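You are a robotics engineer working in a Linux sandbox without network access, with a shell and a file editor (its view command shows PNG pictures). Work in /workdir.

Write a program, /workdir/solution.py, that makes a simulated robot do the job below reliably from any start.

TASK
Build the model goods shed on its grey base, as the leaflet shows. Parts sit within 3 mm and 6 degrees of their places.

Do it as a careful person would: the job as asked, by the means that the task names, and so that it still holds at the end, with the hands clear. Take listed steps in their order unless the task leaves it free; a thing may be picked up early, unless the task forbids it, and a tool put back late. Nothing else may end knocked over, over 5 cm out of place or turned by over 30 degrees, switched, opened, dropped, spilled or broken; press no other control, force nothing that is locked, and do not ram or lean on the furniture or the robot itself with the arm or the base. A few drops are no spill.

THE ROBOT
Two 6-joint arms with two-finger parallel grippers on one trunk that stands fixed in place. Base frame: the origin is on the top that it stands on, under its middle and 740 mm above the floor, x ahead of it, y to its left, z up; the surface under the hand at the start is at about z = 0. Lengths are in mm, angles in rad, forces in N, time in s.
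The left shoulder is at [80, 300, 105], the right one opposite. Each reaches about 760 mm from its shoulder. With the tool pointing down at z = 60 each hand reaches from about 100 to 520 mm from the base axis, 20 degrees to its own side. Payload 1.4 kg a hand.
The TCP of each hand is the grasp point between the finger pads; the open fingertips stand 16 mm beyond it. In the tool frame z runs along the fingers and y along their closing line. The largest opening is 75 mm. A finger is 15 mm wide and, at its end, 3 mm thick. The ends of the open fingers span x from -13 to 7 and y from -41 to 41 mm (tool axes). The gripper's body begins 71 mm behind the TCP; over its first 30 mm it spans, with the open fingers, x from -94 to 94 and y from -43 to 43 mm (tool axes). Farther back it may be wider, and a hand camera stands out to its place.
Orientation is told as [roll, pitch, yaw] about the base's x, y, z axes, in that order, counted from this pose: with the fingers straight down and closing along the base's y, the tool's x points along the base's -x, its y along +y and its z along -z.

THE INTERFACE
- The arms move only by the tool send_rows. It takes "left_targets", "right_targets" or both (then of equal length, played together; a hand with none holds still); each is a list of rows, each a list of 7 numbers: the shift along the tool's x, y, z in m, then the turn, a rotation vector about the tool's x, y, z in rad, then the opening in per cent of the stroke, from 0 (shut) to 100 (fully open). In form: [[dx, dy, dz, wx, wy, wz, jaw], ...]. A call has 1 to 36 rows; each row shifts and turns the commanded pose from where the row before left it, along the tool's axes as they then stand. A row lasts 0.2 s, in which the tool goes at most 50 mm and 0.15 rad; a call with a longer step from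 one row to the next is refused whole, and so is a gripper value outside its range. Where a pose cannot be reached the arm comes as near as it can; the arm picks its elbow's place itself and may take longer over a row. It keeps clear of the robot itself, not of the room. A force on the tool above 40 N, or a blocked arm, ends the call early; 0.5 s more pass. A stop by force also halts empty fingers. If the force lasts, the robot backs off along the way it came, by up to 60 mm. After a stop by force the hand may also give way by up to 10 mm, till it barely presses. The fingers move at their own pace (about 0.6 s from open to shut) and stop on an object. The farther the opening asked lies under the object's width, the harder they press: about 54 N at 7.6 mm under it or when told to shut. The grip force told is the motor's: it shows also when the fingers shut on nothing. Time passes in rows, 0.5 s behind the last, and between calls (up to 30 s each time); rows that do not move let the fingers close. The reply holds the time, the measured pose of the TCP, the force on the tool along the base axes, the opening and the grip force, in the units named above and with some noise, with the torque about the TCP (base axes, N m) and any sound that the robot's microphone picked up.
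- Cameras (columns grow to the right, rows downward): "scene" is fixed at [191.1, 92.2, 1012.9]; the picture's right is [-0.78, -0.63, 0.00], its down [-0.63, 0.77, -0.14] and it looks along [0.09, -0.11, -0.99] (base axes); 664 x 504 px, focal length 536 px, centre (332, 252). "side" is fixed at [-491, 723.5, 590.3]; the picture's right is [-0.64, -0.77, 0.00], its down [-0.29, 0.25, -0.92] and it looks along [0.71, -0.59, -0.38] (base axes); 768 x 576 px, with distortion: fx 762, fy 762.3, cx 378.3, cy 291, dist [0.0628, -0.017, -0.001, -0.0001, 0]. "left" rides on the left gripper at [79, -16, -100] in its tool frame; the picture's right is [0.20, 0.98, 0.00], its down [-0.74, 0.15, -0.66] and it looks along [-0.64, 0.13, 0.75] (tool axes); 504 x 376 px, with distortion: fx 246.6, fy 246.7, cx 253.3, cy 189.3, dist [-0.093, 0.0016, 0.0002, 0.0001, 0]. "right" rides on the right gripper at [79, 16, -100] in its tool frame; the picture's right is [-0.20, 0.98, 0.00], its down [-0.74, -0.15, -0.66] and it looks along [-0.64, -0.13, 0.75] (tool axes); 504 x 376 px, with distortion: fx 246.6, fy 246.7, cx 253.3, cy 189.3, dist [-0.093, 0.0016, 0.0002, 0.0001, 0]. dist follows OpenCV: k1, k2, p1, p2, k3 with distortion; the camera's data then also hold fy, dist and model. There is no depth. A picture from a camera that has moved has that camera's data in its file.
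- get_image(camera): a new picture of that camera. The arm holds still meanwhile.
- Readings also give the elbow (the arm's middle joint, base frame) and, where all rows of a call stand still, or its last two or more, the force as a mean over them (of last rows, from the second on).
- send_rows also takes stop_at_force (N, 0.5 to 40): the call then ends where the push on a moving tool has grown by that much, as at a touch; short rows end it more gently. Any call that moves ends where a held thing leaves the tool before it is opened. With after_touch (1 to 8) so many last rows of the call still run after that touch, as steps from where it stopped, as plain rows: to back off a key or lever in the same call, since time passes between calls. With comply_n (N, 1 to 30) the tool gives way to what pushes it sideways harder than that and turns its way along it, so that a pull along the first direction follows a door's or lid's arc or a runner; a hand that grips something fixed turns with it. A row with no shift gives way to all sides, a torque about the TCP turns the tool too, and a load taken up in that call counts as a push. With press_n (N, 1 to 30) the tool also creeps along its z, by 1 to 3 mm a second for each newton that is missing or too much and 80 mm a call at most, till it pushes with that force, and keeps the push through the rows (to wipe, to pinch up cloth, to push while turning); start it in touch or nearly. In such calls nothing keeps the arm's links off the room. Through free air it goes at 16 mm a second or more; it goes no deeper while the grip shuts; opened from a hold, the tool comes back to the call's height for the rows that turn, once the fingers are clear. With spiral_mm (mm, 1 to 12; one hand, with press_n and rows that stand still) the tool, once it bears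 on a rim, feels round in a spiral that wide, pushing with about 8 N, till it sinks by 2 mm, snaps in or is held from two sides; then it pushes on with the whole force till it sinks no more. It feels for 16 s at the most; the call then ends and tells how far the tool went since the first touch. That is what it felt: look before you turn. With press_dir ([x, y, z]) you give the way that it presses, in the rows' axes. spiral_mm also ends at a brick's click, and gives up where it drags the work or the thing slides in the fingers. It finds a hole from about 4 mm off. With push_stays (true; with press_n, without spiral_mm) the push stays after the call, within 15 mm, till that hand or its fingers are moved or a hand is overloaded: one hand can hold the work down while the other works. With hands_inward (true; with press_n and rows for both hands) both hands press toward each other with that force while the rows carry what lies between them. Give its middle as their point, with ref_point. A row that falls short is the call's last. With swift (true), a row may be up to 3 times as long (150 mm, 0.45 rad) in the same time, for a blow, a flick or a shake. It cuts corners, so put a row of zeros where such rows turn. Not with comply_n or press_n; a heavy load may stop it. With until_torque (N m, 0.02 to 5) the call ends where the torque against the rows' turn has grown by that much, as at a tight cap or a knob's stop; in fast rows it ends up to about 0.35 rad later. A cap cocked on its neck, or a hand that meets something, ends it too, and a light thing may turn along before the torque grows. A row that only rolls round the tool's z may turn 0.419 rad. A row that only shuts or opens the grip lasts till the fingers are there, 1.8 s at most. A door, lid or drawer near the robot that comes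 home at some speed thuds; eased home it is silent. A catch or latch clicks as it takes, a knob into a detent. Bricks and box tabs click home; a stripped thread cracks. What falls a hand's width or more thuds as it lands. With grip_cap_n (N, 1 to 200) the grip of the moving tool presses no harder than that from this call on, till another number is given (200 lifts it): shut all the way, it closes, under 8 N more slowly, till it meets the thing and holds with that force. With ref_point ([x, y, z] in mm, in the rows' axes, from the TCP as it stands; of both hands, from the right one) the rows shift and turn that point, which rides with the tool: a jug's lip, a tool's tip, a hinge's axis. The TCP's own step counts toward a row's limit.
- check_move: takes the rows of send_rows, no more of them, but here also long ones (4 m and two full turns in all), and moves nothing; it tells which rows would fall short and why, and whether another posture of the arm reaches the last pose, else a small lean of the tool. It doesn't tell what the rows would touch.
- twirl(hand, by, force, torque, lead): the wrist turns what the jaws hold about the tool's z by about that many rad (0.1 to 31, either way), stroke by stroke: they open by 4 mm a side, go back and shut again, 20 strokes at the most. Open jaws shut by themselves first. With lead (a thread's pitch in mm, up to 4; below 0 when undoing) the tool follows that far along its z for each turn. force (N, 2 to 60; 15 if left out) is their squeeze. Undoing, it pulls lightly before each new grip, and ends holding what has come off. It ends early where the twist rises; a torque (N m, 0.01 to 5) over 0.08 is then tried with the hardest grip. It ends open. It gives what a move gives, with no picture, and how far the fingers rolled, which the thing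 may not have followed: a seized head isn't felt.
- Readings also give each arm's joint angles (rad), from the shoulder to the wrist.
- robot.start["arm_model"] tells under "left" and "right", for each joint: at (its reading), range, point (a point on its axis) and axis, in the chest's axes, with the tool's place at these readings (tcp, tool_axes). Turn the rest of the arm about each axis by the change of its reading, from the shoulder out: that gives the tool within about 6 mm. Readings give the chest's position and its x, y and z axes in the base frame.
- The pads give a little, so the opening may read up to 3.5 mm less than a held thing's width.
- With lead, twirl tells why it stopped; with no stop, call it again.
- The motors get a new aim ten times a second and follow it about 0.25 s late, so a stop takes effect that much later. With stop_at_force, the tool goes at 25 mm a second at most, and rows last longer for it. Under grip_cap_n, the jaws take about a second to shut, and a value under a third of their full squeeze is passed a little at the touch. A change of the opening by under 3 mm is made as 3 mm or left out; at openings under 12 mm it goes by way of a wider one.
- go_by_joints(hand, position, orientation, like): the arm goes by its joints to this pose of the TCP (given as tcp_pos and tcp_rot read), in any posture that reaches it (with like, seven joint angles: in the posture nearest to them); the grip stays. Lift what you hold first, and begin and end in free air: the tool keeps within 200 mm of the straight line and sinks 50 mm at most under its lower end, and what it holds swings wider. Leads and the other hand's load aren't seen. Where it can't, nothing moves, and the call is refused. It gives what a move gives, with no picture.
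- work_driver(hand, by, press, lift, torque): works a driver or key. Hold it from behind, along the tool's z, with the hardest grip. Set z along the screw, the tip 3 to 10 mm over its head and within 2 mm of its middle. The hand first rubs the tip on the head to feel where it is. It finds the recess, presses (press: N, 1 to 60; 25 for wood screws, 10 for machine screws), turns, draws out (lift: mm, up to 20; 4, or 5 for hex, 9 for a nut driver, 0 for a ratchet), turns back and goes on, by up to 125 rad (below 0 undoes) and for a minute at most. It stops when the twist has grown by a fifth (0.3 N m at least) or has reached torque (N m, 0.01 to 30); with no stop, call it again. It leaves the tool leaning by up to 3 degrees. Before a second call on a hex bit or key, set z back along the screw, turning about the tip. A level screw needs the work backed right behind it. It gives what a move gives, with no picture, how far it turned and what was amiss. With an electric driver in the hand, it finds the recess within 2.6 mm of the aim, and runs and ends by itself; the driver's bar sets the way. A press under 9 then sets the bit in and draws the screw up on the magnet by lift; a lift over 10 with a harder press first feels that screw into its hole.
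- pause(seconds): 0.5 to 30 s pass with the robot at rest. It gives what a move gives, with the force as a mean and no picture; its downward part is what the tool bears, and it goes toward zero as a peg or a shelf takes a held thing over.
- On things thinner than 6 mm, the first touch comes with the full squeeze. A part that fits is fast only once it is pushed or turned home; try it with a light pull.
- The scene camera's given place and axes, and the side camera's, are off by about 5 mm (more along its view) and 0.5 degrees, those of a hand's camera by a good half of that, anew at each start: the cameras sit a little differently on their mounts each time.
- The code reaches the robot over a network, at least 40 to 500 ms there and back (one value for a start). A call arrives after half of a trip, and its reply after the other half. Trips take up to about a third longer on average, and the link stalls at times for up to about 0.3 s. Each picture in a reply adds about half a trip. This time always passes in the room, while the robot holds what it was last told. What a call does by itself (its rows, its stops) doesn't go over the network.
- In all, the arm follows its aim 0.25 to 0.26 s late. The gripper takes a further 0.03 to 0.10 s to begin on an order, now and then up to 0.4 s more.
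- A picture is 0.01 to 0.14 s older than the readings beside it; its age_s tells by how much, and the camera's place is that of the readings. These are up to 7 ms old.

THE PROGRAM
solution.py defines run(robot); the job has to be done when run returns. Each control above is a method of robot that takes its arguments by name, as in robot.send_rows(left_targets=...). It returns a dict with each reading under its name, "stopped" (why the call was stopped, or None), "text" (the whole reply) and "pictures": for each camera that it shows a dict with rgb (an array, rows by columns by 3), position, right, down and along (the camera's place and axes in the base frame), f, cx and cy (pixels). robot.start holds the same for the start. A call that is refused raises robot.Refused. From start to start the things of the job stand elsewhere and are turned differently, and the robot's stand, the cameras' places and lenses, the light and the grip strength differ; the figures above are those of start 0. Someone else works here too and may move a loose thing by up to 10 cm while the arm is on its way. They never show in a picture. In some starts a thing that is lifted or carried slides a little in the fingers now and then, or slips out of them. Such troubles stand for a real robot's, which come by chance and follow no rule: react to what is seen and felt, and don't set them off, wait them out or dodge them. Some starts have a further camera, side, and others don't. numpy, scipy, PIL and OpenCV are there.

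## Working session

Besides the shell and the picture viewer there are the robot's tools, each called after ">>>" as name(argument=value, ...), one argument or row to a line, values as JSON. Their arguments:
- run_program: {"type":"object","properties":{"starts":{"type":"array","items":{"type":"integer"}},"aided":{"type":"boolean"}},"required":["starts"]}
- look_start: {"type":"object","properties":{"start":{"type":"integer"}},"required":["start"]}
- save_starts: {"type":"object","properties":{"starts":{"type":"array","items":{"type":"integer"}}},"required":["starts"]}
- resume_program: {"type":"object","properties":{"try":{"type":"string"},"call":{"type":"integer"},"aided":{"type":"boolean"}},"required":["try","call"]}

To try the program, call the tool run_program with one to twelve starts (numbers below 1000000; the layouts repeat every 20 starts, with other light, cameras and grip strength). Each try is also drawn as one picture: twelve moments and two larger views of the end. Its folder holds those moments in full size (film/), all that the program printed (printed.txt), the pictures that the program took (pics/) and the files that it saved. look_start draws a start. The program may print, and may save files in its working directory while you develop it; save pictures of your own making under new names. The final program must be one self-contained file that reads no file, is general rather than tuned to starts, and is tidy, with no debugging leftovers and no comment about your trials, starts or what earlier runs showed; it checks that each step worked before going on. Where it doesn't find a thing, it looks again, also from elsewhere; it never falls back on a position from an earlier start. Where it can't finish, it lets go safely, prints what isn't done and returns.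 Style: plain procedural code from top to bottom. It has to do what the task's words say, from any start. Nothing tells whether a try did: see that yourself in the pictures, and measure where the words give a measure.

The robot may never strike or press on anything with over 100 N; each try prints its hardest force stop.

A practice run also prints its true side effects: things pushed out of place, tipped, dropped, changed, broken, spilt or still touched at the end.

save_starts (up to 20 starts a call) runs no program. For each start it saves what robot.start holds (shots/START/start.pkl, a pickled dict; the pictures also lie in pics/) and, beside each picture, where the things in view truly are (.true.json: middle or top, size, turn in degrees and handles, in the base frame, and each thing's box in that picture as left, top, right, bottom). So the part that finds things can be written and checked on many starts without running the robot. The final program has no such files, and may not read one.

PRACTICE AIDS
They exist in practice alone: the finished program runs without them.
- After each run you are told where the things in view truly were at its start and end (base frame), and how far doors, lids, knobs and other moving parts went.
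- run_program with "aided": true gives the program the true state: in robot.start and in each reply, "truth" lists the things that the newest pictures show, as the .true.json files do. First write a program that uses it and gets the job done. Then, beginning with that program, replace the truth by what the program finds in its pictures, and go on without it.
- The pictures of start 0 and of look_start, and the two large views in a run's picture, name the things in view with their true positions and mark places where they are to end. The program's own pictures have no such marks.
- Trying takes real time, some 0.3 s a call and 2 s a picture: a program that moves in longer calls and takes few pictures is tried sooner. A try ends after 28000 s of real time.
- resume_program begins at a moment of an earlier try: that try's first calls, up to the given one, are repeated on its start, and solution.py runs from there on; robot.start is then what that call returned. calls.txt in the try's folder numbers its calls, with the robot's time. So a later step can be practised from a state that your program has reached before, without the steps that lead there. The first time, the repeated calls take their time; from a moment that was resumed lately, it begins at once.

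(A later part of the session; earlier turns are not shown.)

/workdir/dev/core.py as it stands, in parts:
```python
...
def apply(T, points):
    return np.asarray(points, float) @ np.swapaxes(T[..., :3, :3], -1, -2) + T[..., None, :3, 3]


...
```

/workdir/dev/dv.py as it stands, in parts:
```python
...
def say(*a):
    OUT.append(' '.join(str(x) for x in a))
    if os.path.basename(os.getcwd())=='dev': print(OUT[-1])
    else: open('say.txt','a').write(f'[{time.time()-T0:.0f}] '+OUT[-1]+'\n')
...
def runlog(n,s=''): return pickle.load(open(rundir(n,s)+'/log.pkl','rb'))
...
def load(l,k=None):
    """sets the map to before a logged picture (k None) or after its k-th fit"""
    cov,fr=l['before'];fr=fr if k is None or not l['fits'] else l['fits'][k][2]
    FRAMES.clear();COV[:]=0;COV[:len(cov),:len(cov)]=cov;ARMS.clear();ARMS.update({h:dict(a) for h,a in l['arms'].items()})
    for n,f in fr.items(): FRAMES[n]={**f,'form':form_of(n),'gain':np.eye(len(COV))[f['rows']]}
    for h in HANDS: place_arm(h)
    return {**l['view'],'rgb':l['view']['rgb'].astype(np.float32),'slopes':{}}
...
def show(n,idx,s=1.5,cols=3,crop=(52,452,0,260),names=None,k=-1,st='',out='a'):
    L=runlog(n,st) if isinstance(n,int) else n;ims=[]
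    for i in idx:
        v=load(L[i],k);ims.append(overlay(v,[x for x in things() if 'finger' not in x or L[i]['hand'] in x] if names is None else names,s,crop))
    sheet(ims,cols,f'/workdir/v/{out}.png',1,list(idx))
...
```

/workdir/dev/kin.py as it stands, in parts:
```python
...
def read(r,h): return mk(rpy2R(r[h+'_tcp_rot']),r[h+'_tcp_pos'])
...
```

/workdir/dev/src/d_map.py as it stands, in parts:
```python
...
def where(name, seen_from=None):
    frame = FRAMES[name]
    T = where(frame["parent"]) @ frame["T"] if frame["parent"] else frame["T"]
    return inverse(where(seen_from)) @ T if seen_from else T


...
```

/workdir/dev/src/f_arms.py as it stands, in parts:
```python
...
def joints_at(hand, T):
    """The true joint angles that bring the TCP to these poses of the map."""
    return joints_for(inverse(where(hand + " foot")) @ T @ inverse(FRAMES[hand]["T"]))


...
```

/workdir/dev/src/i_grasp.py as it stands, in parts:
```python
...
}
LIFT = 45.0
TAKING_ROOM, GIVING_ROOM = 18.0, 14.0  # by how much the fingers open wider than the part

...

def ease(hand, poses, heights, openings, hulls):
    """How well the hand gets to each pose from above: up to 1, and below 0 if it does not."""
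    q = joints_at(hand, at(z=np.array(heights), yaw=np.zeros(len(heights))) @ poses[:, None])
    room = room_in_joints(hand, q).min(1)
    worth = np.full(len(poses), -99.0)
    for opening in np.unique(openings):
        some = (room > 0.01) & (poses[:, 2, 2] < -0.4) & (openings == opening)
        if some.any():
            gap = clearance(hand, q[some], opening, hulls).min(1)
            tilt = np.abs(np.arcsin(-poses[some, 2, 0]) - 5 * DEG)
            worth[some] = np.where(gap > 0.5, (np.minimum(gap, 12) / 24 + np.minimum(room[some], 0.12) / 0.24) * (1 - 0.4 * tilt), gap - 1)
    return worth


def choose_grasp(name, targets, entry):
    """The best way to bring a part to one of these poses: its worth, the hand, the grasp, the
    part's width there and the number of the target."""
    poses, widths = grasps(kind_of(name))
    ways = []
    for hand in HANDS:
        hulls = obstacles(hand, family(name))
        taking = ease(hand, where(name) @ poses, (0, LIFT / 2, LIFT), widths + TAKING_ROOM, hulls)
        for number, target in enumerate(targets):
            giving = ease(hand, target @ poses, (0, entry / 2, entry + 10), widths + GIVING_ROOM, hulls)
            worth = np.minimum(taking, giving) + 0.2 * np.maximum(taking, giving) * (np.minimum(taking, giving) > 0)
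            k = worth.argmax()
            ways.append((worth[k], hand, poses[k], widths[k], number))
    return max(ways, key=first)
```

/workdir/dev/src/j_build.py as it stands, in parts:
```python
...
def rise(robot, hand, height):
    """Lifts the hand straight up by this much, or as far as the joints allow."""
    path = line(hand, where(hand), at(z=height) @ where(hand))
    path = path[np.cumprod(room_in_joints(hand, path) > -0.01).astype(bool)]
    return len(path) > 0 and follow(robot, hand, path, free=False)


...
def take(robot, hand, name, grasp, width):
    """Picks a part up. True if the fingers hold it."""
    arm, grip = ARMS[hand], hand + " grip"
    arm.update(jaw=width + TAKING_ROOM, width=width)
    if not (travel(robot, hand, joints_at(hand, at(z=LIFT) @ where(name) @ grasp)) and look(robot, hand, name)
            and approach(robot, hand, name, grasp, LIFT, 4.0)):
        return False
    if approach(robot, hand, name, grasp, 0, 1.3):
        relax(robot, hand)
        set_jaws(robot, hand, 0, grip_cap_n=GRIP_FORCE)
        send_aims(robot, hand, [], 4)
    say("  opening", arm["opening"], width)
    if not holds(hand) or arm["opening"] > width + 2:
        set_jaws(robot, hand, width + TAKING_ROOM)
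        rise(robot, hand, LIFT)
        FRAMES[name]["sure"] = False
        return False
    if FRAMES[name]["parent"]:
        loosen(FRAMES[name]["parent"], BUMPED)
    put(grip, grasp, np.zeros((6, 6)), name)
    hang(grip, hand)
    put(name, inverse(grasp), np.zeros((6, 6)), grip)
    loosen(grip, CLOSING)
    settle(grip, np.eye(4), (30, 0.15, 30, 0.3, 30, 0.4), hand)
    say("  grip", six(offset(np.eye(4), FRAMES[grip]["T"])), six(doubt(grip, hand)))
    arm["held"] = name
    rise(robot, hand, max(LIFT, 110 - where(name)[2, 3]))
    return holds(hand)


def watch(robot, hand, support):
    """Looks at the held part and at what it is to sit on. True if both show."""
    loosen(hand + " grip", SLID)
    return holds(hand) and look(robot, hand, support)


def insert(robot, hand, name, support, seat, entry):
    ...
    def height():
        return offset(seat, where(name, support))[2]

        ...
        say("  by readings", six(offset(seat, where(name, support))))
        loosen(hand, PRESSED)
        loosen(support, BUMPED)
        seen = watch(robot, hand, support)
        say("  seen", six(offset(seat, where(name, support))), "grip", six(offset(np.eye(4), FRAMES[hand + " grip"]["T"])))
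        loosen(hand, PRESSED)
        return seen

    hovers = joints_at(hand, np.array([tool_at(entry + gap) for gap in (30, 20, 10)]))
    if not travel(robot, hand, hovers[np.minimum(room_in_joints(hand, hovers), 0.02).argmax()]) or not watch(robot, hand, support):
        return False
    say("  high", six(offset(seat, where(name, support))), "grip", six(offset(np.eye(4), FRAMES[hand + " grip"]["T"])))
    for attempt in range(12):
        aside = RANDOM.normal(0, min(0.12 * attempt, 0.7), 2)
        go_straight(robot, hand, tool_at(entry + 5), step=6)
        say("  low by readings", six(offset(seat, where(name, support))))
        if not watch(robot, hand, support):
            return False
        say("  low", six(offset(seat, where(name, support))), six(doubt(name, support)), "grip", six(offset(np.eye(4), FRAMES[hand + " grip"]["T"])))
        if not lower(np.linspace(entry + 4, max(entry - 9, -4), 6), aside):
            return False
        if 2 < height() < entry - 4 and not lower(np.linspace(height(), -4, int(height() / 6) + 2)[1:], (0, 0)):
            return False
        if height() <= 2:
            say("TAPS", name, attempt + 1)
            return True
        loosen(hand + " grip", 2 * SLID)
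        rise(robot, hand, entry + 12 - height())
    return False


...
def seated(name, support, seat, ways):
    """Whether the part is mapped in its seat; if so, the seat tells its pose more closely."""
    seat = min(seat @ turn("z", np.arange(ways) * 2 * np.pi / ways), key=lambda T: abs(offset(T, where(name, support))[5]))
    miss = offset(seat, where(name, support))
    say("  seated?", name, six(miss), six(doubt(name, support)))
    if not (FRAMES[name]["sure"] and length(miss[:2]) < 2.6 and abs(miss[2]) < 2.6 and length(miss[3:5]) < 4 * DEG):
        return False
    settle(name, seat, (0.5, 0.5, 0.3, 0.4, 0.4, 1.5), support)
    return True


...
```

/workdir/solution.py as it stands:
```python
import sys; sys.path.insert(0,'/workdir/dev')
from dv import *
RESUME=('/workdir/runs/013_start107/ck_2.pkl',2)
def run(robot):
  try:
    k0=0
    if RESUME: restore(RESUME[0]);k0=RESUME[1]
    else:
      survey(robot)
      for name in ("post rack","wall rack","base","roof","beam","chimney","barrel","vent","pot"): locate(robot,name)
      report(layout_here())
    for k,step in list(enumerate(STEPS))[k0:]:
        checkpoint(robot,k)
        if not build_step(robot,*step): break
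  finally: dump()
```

```bash
cd /workdir; grep -v -e '  fit' -e route -e pass_through -e 'by readings' runs/015_start107/say.txt | cut -c1-170
```

```text
[135] CHECKPOINT 2 clock 272.0
[135] STEP post 3 right 1.16 tilt 10 [ 0.  0. 60.]
[138]   approach 45.0 [-2.76 -0.74  0.06  0.13  0.22 -0.04] [0.48 0.29 0.52 0.16 0.18 0.37]
[138]   approach 0 [ 5.18 -0.84 44.35  0.13  0.22 -0.04] [0.48 0.29 0.52 0.16 0.18 0.37]
[140]   approach 0 [ 0.94  0.9   0.49  0.32  0.32 -0.18] [0.44 0.24 0.51 0.16 0.18 0.36]
[144]   opening 15.2 16
[144]   grip [ 1.13 -0.    0.42  0.    0.41 -0.  ] [0.8  0.15 0.67 0.3  0.28 0.4 ]
[147] take right post 3 -> True 12.8s
[152]   high [ 0.72 -0.57 43.55 -0.06 -0.18  0.04] grip [ 0.48  0.06  0.46 -0.21  0.23  0.02]
[157]   low [ 2.39  1.47 21.57  0.28 -0.54 -0.14] [0.45 0.17 0.43 0.19 0.33 0.39] grip [ 0.46  0.07  0.53 -0.21  0.18 -0.03]
[162]   seen [ 0.46  0.12  5.88 -0.06 -0.08  0.01] grip [ 0.5   0.07  0.52 -0.24  0.17 -0.05]
[166]   seen [ 0.36  0.13  1.39 -0.07 -0.03  0.07] grip [ 0.48  0.07  0.5  -0.24  0.19 -0.08]
[166] TAPS post 3 1
[166] insert right post 3 base -> True 18.7s
[172] spot post 3 -> 1.0 0.1s
[172]   seated? post 3 [ 0.28  0.29  1.43  0.08 -0.02  0.03] [1.01 0.28 0.76 0.25 0.78 0.64]
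[172] build_step post 3 base -> True 37.5s
[173] CHECKPOINT 3 clock 314.3
[173] STEP post 4 right 1.16 tilt 10 [ 0.  0. 60.]
[177]   approach 45.0 [-1.71  2.19 -0.14 -0.52  0.07  0.08] [0.26 0.46 0.5  0.19 0.16 0.35]
[177]   approach 0 [ 6.15  2.66 44.16 -0.52  0.07  0.08] [0.26 0.46 0.5  0.19 0.16 0.35]
[179]   approach 0 [-1.36  2.55 -0.39 -0.07  0.04 -0.04] [0.21 0.41 0.48 0.18 0.15 0.34]
[182]   approach 0 [-1.42  1.84 -1.2  -0.2   0.03 -0.05] [0.21 0.41 0.48 0.18 0.15 0.33]
[183]   approach 0 [-1.32  1.5  -0.99 -0.16  0.03 -0.05] [0.2  0.41 0.48 0.18 0.15 0.32]
[187]   opening 15.6 16
[187]   grip [-1.29 -0.   -0.51 -0.    0.07  0.  ] [0.86 0.15 0.72 0.3  0.3  0.4 ]
[190] take right post 4 -> True 17.4s
[197]   high [-2.41 -0.31 47.78 -0.29 -0.14 -0.  ] grip [-1.94  0.02 -0.69 -0.2  -0.17  0.02]
[202]   low [-0.14 -2.4  19.73 -0.23 -0.13 -0.33] [0.17 0.38 0.48 0.31 0.19 0.39] grip [-1.89  0.01 -0.71 -0.19 -0.19 -0.01]
[208]   seen [-0.14 -0.68  6.8  -0.02 -0.24 -0.12] grip [-1.79  0.   -0.76 -0.23 -0.19 -0.06]
[212]   seen [-0.25 -0.44  1.39  0.23 -0.01  0.32] grip [-1.68 -0.01 -0.88 -0.23 -0.17 -0.11]
[212] TAPS post 4 1
[212] insert right post 4 base -> True 21.7s
[218] spot post 4 -> 1.0 0.1s
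[218]   seated? post 4 [ 0.09 -0.34  1.74 -0.44 -0.13  0.47] [0.25 0.99 0.79 0.78 0.23 0.69]
[218] build_step post 4 base -> True 45.3s
[219] CHECKPOINT 4 clock 364.1
[219] STEP post 5 right 1.16 tilt 0 [ 0.  0. 60.]
[223]   approach 45.0 [-0.91 -1.15 -1.58 -0.02  0.35  0.08] [0.22 0.38 0.51 0.16 0.15 0.32]
[223]   approach 0 [-0.61 -1.04 43.42 -0.02  0.35  0.08] [0.22 0.38 0.51 0.16 0.15 0.32]
[226]   approach 0 [-0.68 -0.02  0.44 -0.08 -0.09 -0.06] [0.18 0.34 0.5  0.16 0.13 0.31]
[230]   opening 15.2 16
[230]   grip [-0.43 -0.    0.48 -0.    0.04  0.  ] [0.76 0.15 0.63 0.3  0.27 0.4 ]
[233] take right post 5 -> True 13.3s
[241]   high [-4.42 -0.91 45.85 -0.52  0.4  -0.41] grip [-0.5  -0.04  0.55  0.03 -0.07 -0.01]
[245]   low [-1.85 -0.93 17.52 -0.02 -0.04  0.03] [0.21 0.42 0.58 0.33 0.18 0.38] grip [-0.47 -0.03  0.82  0.07 -0.13 -0.04]
[250]   seen [-0.16  0.13  4.34  0.23 -0.28  0.13] grip [-0.47 -0.04  0.88  0.06 -0.15 -0.09]
[253]   seen [-0.08  0.06  2.18  0.19 -0.09 -0.17] grip [-0.5  -0.03  0.92  0.07 -0.16 -0.12]
[258]   low [-1.42 -1.18 17.92  0.35  0.04  0.01] [0.21 0.58 0.65 0.51 0.18 0.35] grip [-0.53 -0.03  1.09  0.09 -0.17 -0.14]
[263]   seen [-0.28 -0.08  4.12  0.   -0.06  0.03] grip [-0.58 -0.03  1.1   0.09 -0.17 -0.17]
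[267]   seen [-0.07 -0.02  1.98 -0.08 -0.06 -0.12] grip [-0.61 -0.03  1.03  0.07 -0.17 -0.21]
[267] TAPS post 5 2
[267] insert right post 5 base -> True 34.1s
[272] spot post 5 -> 0.958904109589041 0.1s
[272]   seated? post 5 [-0.17  0.27  2.27  0.04  0.13 -0.27] [0.24 0.83 0.86 0.7  0.22 0.69]
[272] build_step post 5 base -> True 52.4s
[272] CHECKPOINT 5 clock 423.2
[273] STEP post 6 right 1.16 tilt 0 [ 0.  0. 60.]
[275]   approach 45.0 [-0.22  2.03  0.33 -0.13 -0.25 -0.37] [0.22 0.37 0.5  0.16 0.15 0.33]
[275]   approach 0 [-0.39  2.04 45.33 -0.13 -0.25 -0.37] [0.22 0.37 0.5  0.16 0.15 0.33]
[277]   approach 0 [ 0.27  1.98 -0.73 -0.14 -0.06 -0.2 ] [0.17 0.33 0.49 0.15 0.14 0.31]
[279]   approach 0 [-0.58 -0.86 -2.86  0.33 -0.29 -0.02] [0.17 0.32 0.49 0.15 0.14 0.29]
[282]   approach 0 [ 1.24  0.44 -1.61  0.19  0.12  0.28] [0.16 0.32 0.49 0.15 0.13 0.29]
[285]   opening 15.2 16
[285]   grip [ 1.32  0.01 -1.8   0.    0.14  0.01] [0.76 0.15 0.62 0.3  0.27 0.4 ]
[288] take right post 6 -> True 16.0s
[293]   high [ 1.1   3.03 41.69  0.56 -0.05  0.58] grip [ 1.33 -0.01 -1.77 -0.03  0.1   0.02]
[297]   low [-0.67  2.09 18.71  0.46  0.05  0.05] [0.17 0.4  0.69 0.36 0.18 0.38] grip [ 1.37 -0.02 -1.73 -0.03  0.06  0.01]
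[301]   seen [ 0.41  2.74 15.95  0.69 -0.3  -0.03] grip [ 1.4  -0.02 -1.61 -0.06  0.03  0.  ]
[306]   low [ 0.38  2.01 21.05  0.48 -0.21 -0.08] [0.17 0.46 0.86 0.45 0.18 0.37] grip [ 1.4  -0.01 -1.44 -0.08 -0.05  0.  ]
[310]   seen [ 0.41 -0.02  7.25  0.11 -0.19 -0.02] grip [ 1.49  0.   -0.63 -0.05 -0.26 -0.04]
[314]   seen [ 0.41 -0.13  1.81  0.11 -0.23  0.04] grip [ 1.55  0.02 -0.29 -0.04 -0.3  -0.07]
[314] TAPS post 6 2
[314] insert right post 6 base -> True 25.6s
[320] spot post 6 -> 0.984375 0.1s
[320]   seated? post 6 [ 0.17 -0.8   2.41  0.05  0.1  -0.33] [0.34 0.95 0.89 0.8  0.32 0.78]
[320] build_step post 6 base -> True 47.3s
[321] CHECKPOINT 6 clock 477.5
[321] STEP partition left 1.07 tilt 20 [ 0.  0. 54.]
[328]   approach 45.0 [-0.72  2.67 -1.27  0.04 -0.41  0.49] [0.73 0.46 0.57 0.23 0.24 0.3 ]
[328]   approach 0 [14.31  2.92 41.14  0.04 -0.41  0.49] [0.73 0.46 0.57 0.23 0.24 0.3 ]
[331]   approach 0 [-0.8   1.83 -1.41  0.13 -0.19  0.28] [0.65 0.38 0.54 0.21 0.23 0.28]
[332]   approach 0 [-1.23  1.72 -0.66 -0.28  0.09 -0.1 ] [0.65 0.38 0.54 0.2  0.22 0.27]
[334]   approach 0 [-0.84  0.6   0.01 -0.43  0.04 -0.03] [0.65 0.38 0.54 0.2  0.22 0.27]
[338]   opening 5.2 5.5
[338]   grip [-0.86  0.01  0.15 -0.01 -0.08 -0.  ] [0.95 0.15 0.88 0.3  0.32 0.4 ]
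[341] take left partition -> True 20.1s
[347]   high [ 0.33  2.31 89.56  0.58 -0.1   0.29] grip [-0.71  0.01  0.17 -0.15 -0.06 -0.07]
[351]   low [ 0.13 -0.51 62.33  0.44  0.12  0.1 ] [0.74 0.21 0.65 0.18 0.39 0.26] grip [-0.63  0.01  0.11 -0.16 -0.08 -0.08]
[357]   seen [-0.19  0.41 48.83  0.06 -0.02 -0.03] grip [-0.62  0.02  0.01 -0.16 -0.08 -0.1 ]
[364]   seen [-0.42  0.36  0.62  0.09  0.09 -0.01] grip [-0.75  0.01 -0.53 -0.17  0.04 -0.09]
[364] TAPS partition 1
[364] insert left partition base -> True 22.6s
[369] spot partition -> 0.7692307692307693 0.1s
[369]   seated? partition [-0.05  0.6   0.77  0.25  0.23 -0.18] [1.15 0.31 0.49 0.25 0.67 0.25]
[369] build_step partition base -> True 48.7s
[370] CHECKPOINT 7 clock 538.7
[370] STEP gable 1 left 1.16 tilt 10 [-8.  0. 54.]
[374]   approach 45.0 [-1.14  1.39 -2.15 -0.16  0.55  0.03] [0.6  0.31 0.58 0.17 0.21 0.22]
[374]   approach 0 [ 7.07  1.59 42.09 -0.16  0.55  0.03] [0.6  0.31 0.58 0.17 0.21 0.22]
[376]   approach 0 [-1.19  0.59 -0.34 -0.49  0.23  0.11] [0.53 0.24 0.58 0.16 0.2  0.22]
[380]   opening 5.2 5.5
[380]   grip [-1.35 -0.   -0.4  -0.01  0.22 -0.  ] [0.79 0.15 0.75 0.3  0.3  0.4 ]
[383] take left gable 1 -> True 12.3s
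[387] spot gable 1 -> 0.7272727272727273 0.2s
[388]   high [ 0.72  1.54 79.85  0.58 -0.51  0.39] grip [ 1.95  0.    9.61 -0.19 -0.31  0.15]
[392]   low [-1.1  -1.65 64.47  0.01  0.16 -0.1 ] [0.96 0.22 1.19 0.2  0.72 0.24] grip [ 1.87  0.02  9.96 -0.19 -0.27  0.17]
[396]   seen [ 0.69 -0.89 50.45  0.04  0.2  -0.44] grip [ 1.8   0.03 10.19 -0.18 -0.19  0.17]
[404]   seen [ 0.44 -0.03  1.34 -0.23 -0.08  0.25] grip [ 1.82  0.03 10.3  -0.17 -0.23  0.17]
[404] TAPS gable 1 1
[404] insert left gable 1 base -> True 20.7s
[410] spot gable 1 -> 0.7049180327868853 0.1s
[410]   seated? gable 1 [ 0.1  -0.3   1.02 -0.17  0.2   0.39] [0.95 0.46 0.52 0.33 0.57 0.29]
[410] build_step gable 1 base -> True 39.6s
[411] CHECKPOINT 8 clock 584.0
[411] STEP gable 2 left 0.79 tilt 30 [ 0.  0. 42.]
[415] spot gable 2 -> 0.7619047619047619 0.1s
[415]   approach 45.0 [ 5.   14.66 16.89 -3.96 -0.66  2.45] [0.8  0.33 0.45 0.16 0.2  0.43]
[417]   approach 45.0 [ 5.15 13.66 16.88 -3.81 -0.54  2.36] [0.78 0.33 0.44 0.16 0.2  0.4 ]
[420] spot gable 2 -> 0.4358974358974359 0.1s
[420] take left gable 2 -> False 8.8s
[420] build_step gable 2 base -> False 8.8s
```

```bash
cd /workdir/dev; tail -32 ../runs/015_start107/say.txt | cut -c1-260; python - <<'E'
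from dv import *
L=runlog(15);n=len(L);print(n)
show(L,range(n-6,n),s=1.25,cols=3,crop=None)
E
```

```text
[396]   fit 50 {'gable 1': (82, 0.65)} 0.1s
[396]   fit 50 {'post rack': (1, 1.0), 'wall rack': (263, 0.99), 'post 1': (63, 0.95), 'post 2': (20, 0.9), 'post 3': (67, 0.97), 'post 4': (51, 1.0), 'post 5': (67, 0.97), 'post 6': (66, 0.98), 'door': (42, 0.88), 'window 1': (56, 0.8), 'window 2': (16, 0.69)
[396]   seen [ 0.69 -0.89 50.45  0.04  0.2  -0.44] grip [ 1.8   0.03 10.19 -0.18 -0.19  0.17]
[402]   by readings [-0.54  0.06  1.69 -0.18  0.01  0.1 ]
[403]   fit 51 {'gable 1': (45, 0.69)} 0.1s
[404]   fit 51 {'wall rack': (230, 0.97), 'post 1': (71, 0.62), 'post 2': (10, 1.0), 'post 3': (82, 0.96), 'post 4': (57, 1.0), 'post 5': (39, 1.0), 'post 6': (78, 0.99), 'door': (60, 0.65), 'window 1': (29, 0.41), 'plain': (1, 1.0), 'partition': (113, 0.68), 
[404]   seen [ 0.44 -0.03  1.34 -0.23 -0.08  0.25] grip [ 1.82  0.03 10.3  -0.17 -0.23  0.17]
[404] TAPS gable 1 1
[404] insert left gable 1 base -> True 20.7s
[410]   fit 52 {'wall rack': (287, 0.98), 'post 1': (65, 0.66), 'post 2': (13, 0.85), 'post 3': (65, 0.95), 'post 4': (56, 1.0), 'post 5': (64, 0.97), 'post 6': (68, 0.99), 'door': (47, 0.85), 'window 1': (44, 0.75), 'window 2': (1, 1.0), 'plain': (30, 0.87), 
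[410]   fit 52 {'gable 1': (58, 0.71)} 0.1s
[410]   fit 52 {'gable 1': (61, 0.7)} 0.0s
[410] spot gable 1 -> 0.7049180327868853 0.1s
[410]   seated? gable 1 [ 0.1  -0.3   1.02 -0.17  0.2   0.39] [0.95 0.46 0.52 0.33 0.57 0.29]
[410] build_step gable 1 base -> True 39.6s
[411] CHECKPOINT 8 clock 584.0
[411] STEP gable 2 left 0.79 tilt 30 [ 0.  0. 42.]
[411] route left -> True 0.1s
[414] pass_through left -> True 3.2s
[415]   fit 53 {'wall rack': (259, 0.99), 'window 1': (19, 0.37), 'window 2': (94, 0.78), 'plain': (14, 1.0), 'gable 2': (42, 0.33), 'beam': (19, 0.79), 'vent': (5, 1.0)} 0.3s
[415]   fit 53 {'gable 2': (49, 0.76)} 0.1s
[415]   fit 53 {'gable 2': (42, 0.76)} 0.1s
[415] spot gable 2 -> 0.7619047619047619 0.1s
[415]   approach 45.0 [ 5.   14.66 16.89 -3.96 -0.66  2.45] [0.8  0.33 0.45 0.16 0.2  0.43]
[417]   fit 54 {'wall rack': (252, 1.0), 'window 1': (20, 0.45), 'window 2': (91, 0.77), 'plain': (14, 1.0), 'gable 2': (51, 0.59), 'beam': (18, 0.83), 'vent': (6, 1.0)} 0.3s
[417]   approach 45.0 [ 5.15 13.66 16.88 -3.81 -0.54  2.36] [0.78 0.33 0.44 0.16 0.2  0.4 ]
[420]   fit 55 {'wall rack': (259, 0.99), 'window 1': (26, 0.62), 'window 2': (90, 0.79), 'plain': (13, 1.0), 'gable 2': (46, 0.3), 'beam': (19, 0.89), 'vent': (7, 1.0)} 0.3s
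[420]   fit 55 {'gable 2': (39, 0.44)} 0.1s
[420]   fit 55 {'gable 2': (39, 0.44)} 0.1s
[420] spot gable 2 -> 0.4358974358974359 0.1s
[420] take left gable 2 -> False 8.8s
[420] build_step gable 2 base -> False 8.8s
56
```

View /workdir/v/a.png

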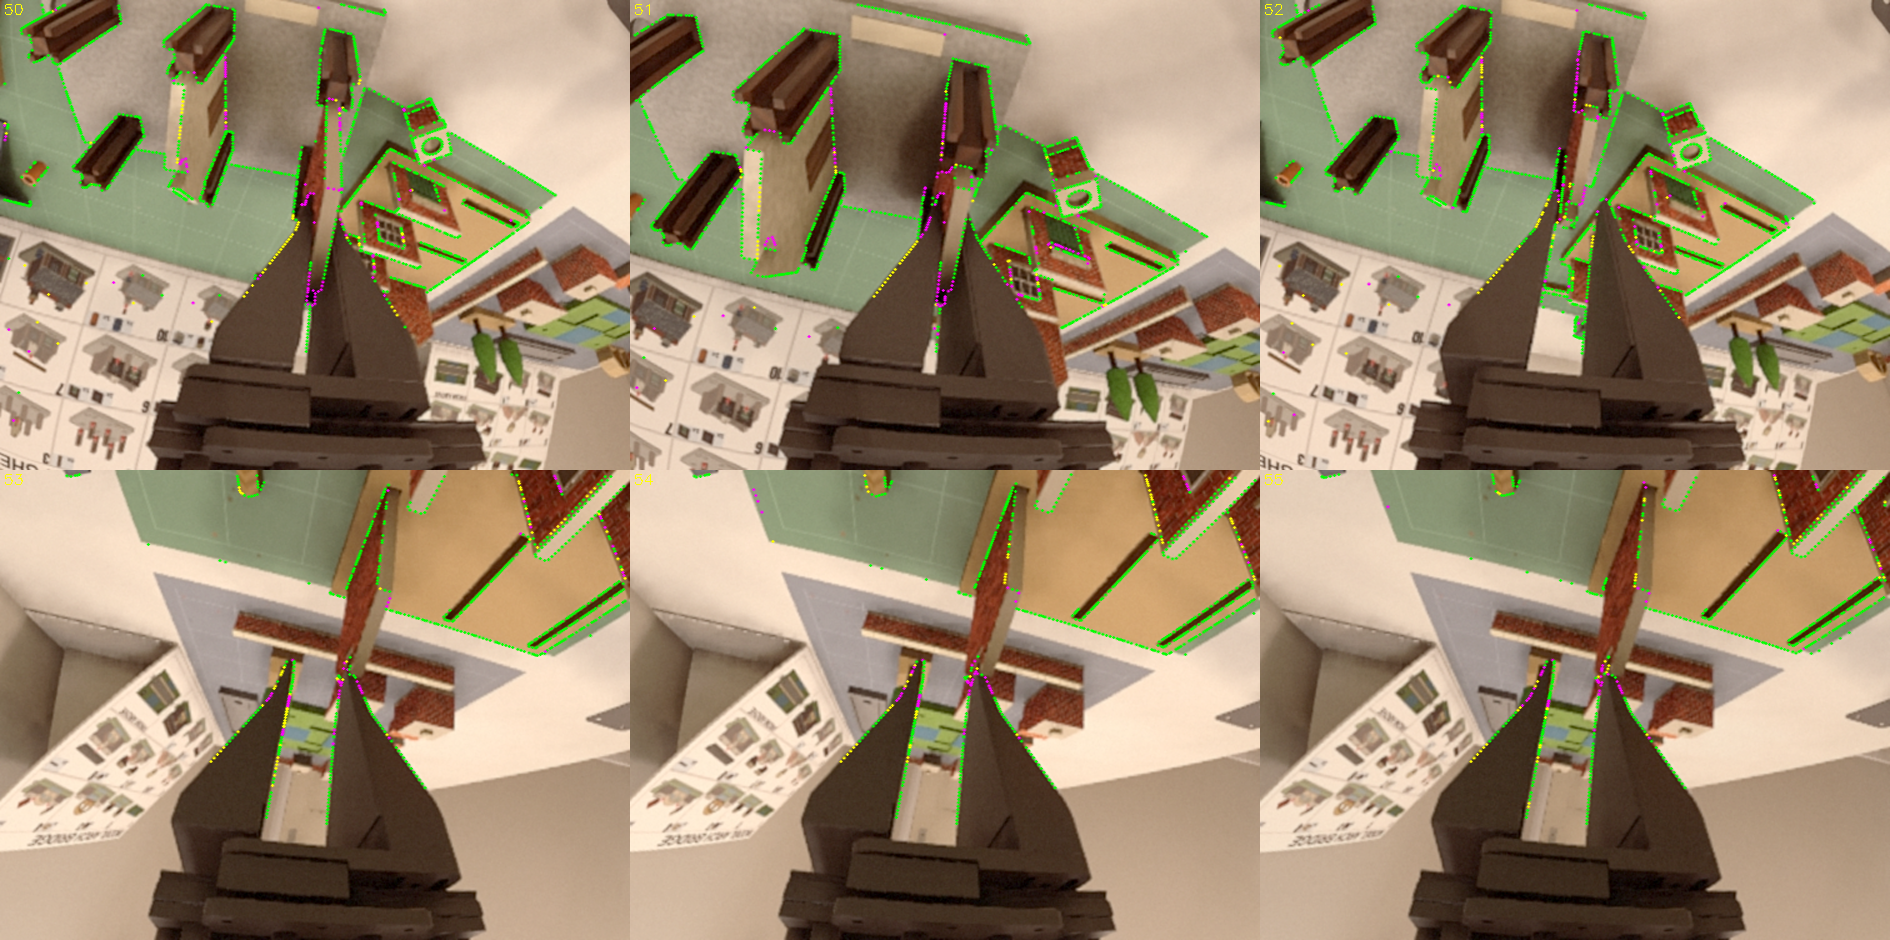

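```bash
cd /workdir/dev; cat > ed.py <<'E'
def sub(f,a,b,n=1):
    f=f if '/' in f else '/workdir/dev/src/'+f
    s=open(f).read(); assert a in s,(f,a); open(f,'w').write(s.replace(a,b) if n==0 else s.replace(a,b,n))
E
cat > res.py <<'E'
"""python res.py RUN K [START]: sets solution.py to resume there and prints the call"""
import sys,glob,re
d=sorted(glob.glob(f'/workdir/runs/{int(sys.argv[1]):03d}_*'+(sys.argv[3] if len(sys.argv)>3 else '')))[0];k=sys.argv[2]
clock=re.findall(rf'CHECKPOINT {k} clock ([\d.]+)',open(d+'/say.txt').read())[-1]
calls=[l.split() for l in open(d+'/calls.txt') if 'pause' in l];c=min(calls,key=lambda l:abs(float(l[1])-float(clock)))
s=open('/workdir/solution.py').read();open('/workdir/solution.py','w').write(re.sub(r'RESUME=.*',f"RESUME=('{d}/ck_{k}.pkl',{k})",s,1));print(d,c,clock)
E
python - <<'E'
from ed import sub
sub('i_grasp.py','''def ease(hand, poses, heights, openings, hulls):
    """How well the hand gets to each pose from above: up to 1, and below 0 if it does not."""
    q = joints_at(hand, at(z=np.array(heights), yaw=np.zeros(len(heights))) @ poses[:, None])
''','''def headroom(name, T, grasp):
    """How far the hand must rise from this grasp to be well above the part in pose T."""
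    top = apply(T, FRAMES[name]["form"]["outline"])[:, 2].max()
    return np.maximum(top + 30 - (T @ grasp)[..., 2, 3], 40)


def ease(hand, poses, lifts, openings, hulls):
    """How well the hand gets down to each pose from so far above: up to 1, and below 0 if it does not."""
    heights = lifts[:, None] * (0, 0.25, 0.5, 1)
    q = joints_at(hand, at(z=heights, yaw=0 * heights) @ poses[:, None])
''')
sub('i_grasp.py','taking = ease(hand, where(name) @ poses, (0, LIFT / 2, LIFT), widths + TAKING_ROOM, hulls)','taking = ease(hand, where(name) @ poses, headroom(name, where(name), poses), widths + TAKING_ROOM, hulls)')
sub('i_grasp.py','giving = ease(hand, target @ poses, (0, entry / 2, entry + 10), widths + GIVING_ROOM, hulls)','giving = ease(hand, target @ poses, np.full(len(poses), entry + 10), widths + GIVING_ROOM, hulls)')
sub('i_grasp.py','LIFT = 45.0\n','')
sub('j_build.py','''    arm, grip = ARMS[hand], hand + " grip"
''','''    arm, grip, lift = ARMS[hand], hand + " grip", headroom(name, where(name), grasp)
''')
sub('j_build.py','at(z=LIFT) @ where(name) @ grasp)) and','at(z=lift) @ where(name) @ grasp)) and')
sub('j_build.py','grasp, LIFT, 4.0','grasp, lift, 4.0')
sub('j_build.py','''        rise(robot, hand, LIFT)
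        FRAMES''','''        rise(robot, hand, lift)
        FRAMES''')
sub('j_build.py','max(LIFT, 110 -','max(30, 110 -')
sub('j_build.py','''support)
    rise(robot, hand, LIFT)''','''support)
    rise(robot, hand, headroom(name, where(name), where(hand, name)))''')
sub('j_build.py','if 2 < height() < entry - 4 and','if home < height() < entry - 4 and')
sub('j_build.py','if height() <= 2:','if height() <= home:')
sub('j_build.py','''    hovers = joints_at''','''    home = min(entry / 2, 3.5)
    hovers = joints_at''')
sub('j_build.py','abs(miss[2]) < 2.6','abs(miss[2]) < 3.2')
E
python res.py 15 8; python - <<'E'
import json
for t in json.load(open('/workdir/shots/7/pics/000_scene.true.json'))['things'][:9]: print(t['name'],t['foot_top_z'],t['size'] if 'size' in t else t)
E
```

```text
/workdir/runs/015_start107 ['234', '584.0', 's', 'pause'] 584.0
goods shed base [0.0, 20.0] [204.0, 124.0, 20.0]
grooved timber post [4.0, 79.0] [16.0, 16.0, 75.0]
grooved timber post [4.0, 79.0] [16.0, 16.0, 75.0]
grooved timber post [4.0, 79.0] [16.0, 16.0, 75.0]
grooved timber post [4.0, 79.0] [16.0, 16.0, 75.0]
grooved timber post [4.0, 79.0] [16.0, 16.0, 75.0]
grooved timber post [4.0, 79.0] [16.0, 16.0, 75.0]
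door panel [4.0, 65.0] [59.0, 11.0, 61.0]
window panel [4.0, 65.0] [59.0, 9.0, 61.0]/workdir/dev/res.py:6: DeprecationWarning: 'count' is passed as positional argument
  s=open('/workdir/solution.py').read();open('/workdir/solution.py','w').write(re.sub(r'RESUME=.*',f"RESUME=('{d}/ck_{k}.pkl',{k})",s,1));print(d,c,clock)
```

>>> resume_program(
  try="015_start107",
  call=234,
)

```text
start 107: the program ran to its end; ended at 798 s after 102 calls; force stops 0; side effects: none; picture: runs/016_start107/film.png
truly, at the start (base frame, mm): goods shed base middle [259.0, 3.0, 10.0], turned -76.0 degrees; grooved timber post middle [260.0, -177.0, 41.0], turned -90.0 degrees; grooved timber post middle [260.0, -225.0, 41.0], turned -90.0 degrees; grooved timber post middle [260.0, -273.0, 41.0], turned -90.0 degrees; grooved timber post middle [310.0, -177.0, 41.0], turned -90.0 degrees; grooved timber post middle [310.0, -225.0, 41.0], turned -90.0 degrees; grooved timber post middle [310.0, -273.0, 41.0], turned -90.0 degrees; door panel middle [261.0, 177.0, 35.0], turned -90.0 degrees; window panel middle [307.0, 177.0, 35.0], turned -90.0 degrees; window panel middle [353.0, 177.0, 35.0], turned -90.0 degrees; plain brick panel middle [399.0, 177.0, 35.0], turned -90.0 degrees; plastered partition middle [261.0, 267.0, 50.0], turned -90.0 degrees; brick gable middle [330.0, 267.0, 50.0], turned -90.0 degrees; brick gable middle [400.0, 267.0, 50.0], turned -90.0 degrees; ridge beam middle [476.0, 180.0, 8.0], turned 97.0 degrees; slate roof middle [423.0, -244.0, 26.0], turned -90.0 degrees
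truly, at the end (base frame, mm): goods shed base middle [260.0, 3.0, 10.0], turned -76.0 degrees; grooved timber post middle [219.0, 3.0, 42.0], turned -76.0 degrees; grooved timber post middle [280.0, 88.0, 42.0], turned 15.0 degrees; grooved timber post middle [202.0, 68.0, 42.0], turned 14.0 degrees; grooved timber post middle [315.0, -43.0, 43.0], turned -76.0 degrees; grooved timber post middle [234.0, -63.0, 43.0], turned 104.0 degrees; grooved timber post middle [296.0, 22.0, 42.0], turned 14.0 degrees; door panel middle [261.0, 177.0, 35.0], turned -90.0 degrees; window panel middle [307.0, 177.0, 35.0], turned -90.0 degrees; window panel middle [353.0, 177.0, 35.0], turned -90.0 degrees; plain brick panel middle [399.0, 177.0, 35.0], turned -90.0 degrees; plastered partition middle [101.0, 22.0, 3.0], turned 94.0 degrees; brick gable middle [241.0, 78.0, 64.0], turned -165.0 degrees; brick gable middle [269.0, -55.0, 98.0], turned 14.0 degrees; ridge beam middle [476.0, 180.0, 8.0], turned 97.0 degrees; slate roof middle [423.0, -244.0, 26.0], turned -90.0 degrees
```

```bash
cd /workdir; sed -i 's/,s,1));print/,s,count=1));print/' dev/res.py; grep -v -e '  fit' -e route -e pass_through -e 'by readings' -e approach -e CHECK -e '^\[[0-9]*\] \(take\|insert\)' runs/016_start107/say.txt | cut -c1-170
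```

```text
[204] STEP gable 2 left 0.63 tilt -20 [-8.  0. 42.]
[215]   opening 5.2 5.5
[215]   grip [-0.79 -0.    0.2   0.    0.06  0.  ] [0.94 0.15 0.82 0.3  0.31 0.4 ]
[228]   high [ 1.98  1.4  89.02  0.1  -0.86  0.2 ] grip [-0.45  0.05  0.03  0.14  0.06  0.04]
[232]   low [ 1.21 -1.4  60.74 -0.83 -0.62 -0.25] [0.35 0.3  0.33 0.21 0.28 0.24] grip [-0.41  0.07  0.03  0.14  0.05  0.03]
[238]   seen [ 0.18  0.43 51.9  -0.28 -0.25 -0.18] grip [-0.39  0.07  0.03  0.15  0.08  0.02]
[246]   seen [-2.41  0.66 15.48  0.91  2.   -0.36] grip [-0.35  0.07  0.05  0.16  0.09  0.  ]
[255]   low [ 0.57  0.71 64.69 -0.08 -0.39 -0.04] [0.31 0.29 0.33 0.2  0.24 0.2 ] grip [-0.37  0.08  0.01  0.15 -0.02  0.  ]
[260]   seen [-1.53  0.   52.54 -0.08  0.01  0.1 ] grip [-0.36  0.09  0.03  0.16  0.03 -0.01]
[268]   seen [-2.34  0.33 14.49  1.09  1.24 -0.03] grip [-0.35  0.08  0.04  0.16  0.05 -0.01]
[275]   low [-0.86 -2.04 65.36 -0.04  0.07 -0.05] [0.36 0.28 0.33 0.19 0.28 0.18] grip [-0.39  0.08  0.04  0.17  0.03 -0.  ]
[279]   seen [ 0.62  0.03 51.82  0.04 -0.45  0.02] grip [-0.4   0.08  0.08  0.18  0.04 -0.  ]
[286]   seen [-2.42  0.64 14.7   0.58  1.37 -0.08] grip [-0.39  0.07  0.1   0.17  0.08  0.01]
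[293]   low [-0.91  0.38 66.1   0.26 -0.07  0.27] [0.38 0.27 0.33 0.18 0.3  0.18] grip [-0.33  0.08  0.08  0.19  0.12 -0.  ]
[298]   seen [-0.73 -1.04 53.02  0.01 -0.04  0.17] grip [-0.34  0.07  0.09  0.2   0.14  0.01]
[305]   seen [-2.56  0.5  14.84  0.79  1.47 -0.36] grip [-0.33  0.07  0.12  0.2   0.17  0.01]
[312]   low [-0.6  -0.94 65.09 -0.25 -0.16  0.02] [0.41 0.27 0.33 0.18 0.32 0.17] grip [-0.35  0.07  0.09  0.21  0.12  0.01]
[317]   seen [-0.55 -2.52 49.52 -0.47 -0.2   0.06] grip [-0.36  0.07  0.11  0.2   0.12  0.  ]
[323]   seen [-2.5   0.55 14.96  0.81  1.36 -0.23] grip [-0.33  0.07  0.12  0.21  0.15  0.01]
[331]   low [-0.95 -1.59 67.42  0.1  -0.12  0.1 ] [0.38 0.25 0.33 0.17 0.3  0.17] grip [-0.35  0.08  0.07  0.21  0.08  0.01]
[336]   seen [-1.17 -0.43 51.42  0.12 -0.11  0.14] grip [-0.35  0.08  0.09  0.22  0.1   0.  ]
[342]   seen [-2.55  0.51 14.39  0.84  1.09 -0.07] grip [-0.33  0.08  0.12  0.22  0.14  0.  ]
[349]   low [ 0.04  0.02 66.75  0.44 -0.15 -0.15] [0.36 0.25 0.32 0.17 0.28 0.17] grip [-0.36  0.09  0.07  0.2   0.03  0.  ]
[354]   seen [ 0.09 -0.09 51.93 -0.26 -0.24 -0.12] grip [-0.42  0.09  0.09  0.19 -0.02  0.01]
[362]   seen [-2.53  0.53 15.52  0.74  1.81 -0.25] grip [-0.42  0.09  0.17  0.2   0.03  0.01]
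[370]   low [-0.4  -0.5  64.86 -0.2  -0.31  0.09] [0.4  0.23 0.33 0.16 0.32 0.17] grip [-0.41  0.09  0.13  0.22  0.02  0.01]
[375]   seen [-0.35 -1.28 50.1  -0.25 -0.28  0.1 ] grip [-0.43  0.09  0.14  0.22  0.05 -0.  ]
[382]   seen [-2.57  0.63 14.9   0.78  1.58 -0.16] grip [-0.43  0.09  0.23  0.23  0.09 -0.01]
[389]   low [ 0.71 -1.02 64.66  0.02 -0.5   0.21] [0.32 0.23 0.33 0.16 0.26 0.17] grip [-0.47  0.1   0.13  0.22 -0.08 -0.01]
[394]   seen [-1.15  0.54 50.47 -0.06 -0.25 -0.08] grip [-0.46  0.1   0.13  0.21 -0.06 -0.02]
[402]   seen [-2.41  0.52 14.47  0.47  1.15 -0.  ] grip [-0.44  0.1   0.17  0.2  -0.03 -0.02]
[409]   low [ 0.21  0.96 65.29 -0.01 -0.15 -0.02] [0.33 0.23 0.33 0.16 0.26 0.17] grip [-0.44  0.1   0.12  0.2  -0.1  -0.01]
[415]   seen [-0.19 -0.82 51.4  -0.23 -0.15 -0.01] grip [-0.44  0.1   0.11  0.2  -0.09 -0.01]
[422]   seen [-2.48  0.51 14.96  0.77  1.33 -0.17] grip [-0.44  0.1   0.19  0.19 -0.05 -0.02]
[429]   low [ 0.03 -0.72 62.36 -0.28 -0.05 -0.25] [0.38 0.24 0.33 0.16 0.3  0.17] grip [-0.48  0.09  0.16  0.2  -0.11 -0.02]
[434]   seen [-0.13 -0.7  49.2  -0.54 -0.12  0.02] grip [-0.49  0.09  0.15  0.19 -0.12 -0.02]
[443]   seen [-2.33  0.54 15.02  0.84  1.09 -0.1 ] grip [-0.46  0.09  0.18  0.19 -0.09 -0.02]
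[451]   low [-0.8   0.55 65.64 -0.21 -0.09  0.03] [0.39 0.24 0.33 0.16 0.31 0.17] grip [-0.37  0.1   0.12  0.22 -0.03 -0.01]
[456]   seen [ 0.17 -1.76 47.38 -0.68 -0.38 -0.19] grip [-0.44  0.1   0.16  0.23 -0.09 -0.02]
[462]   seen [-2.48  0.66 15.31  0.51  1.25 -0.32] grip [-0.43  0.1   0.2   0.22 -0.05 -0.01]
[471] spot gable 2 -> 0.3333333333333333 0.1s
[471]   seated? gable 2 [-2.63 -0.9  72.06  0.43  0.94 -0.42] [0.7 0.7 1.  1.2 1.2 1.2]
[471] build_step gable 2 base -> False 267.5s
```

```bash
cd /workdir/dev; python - <<'E'
from dv import *
L=runlog(16);n=len(L);print(n)
show(L,[4,5,6,7,n-2,n-1],s=1.25,cols=3,crop=None)
E
ls ../runs/016_start107/film
```

```text
41
00_268s.png
01_302s.png
02_338s.png
03_357s.png
04_400s.png
05_446s.png
06_497s.png
07_552s.png
08_615s.png
09_649s.png
10_720s.png
11_798s.png
```

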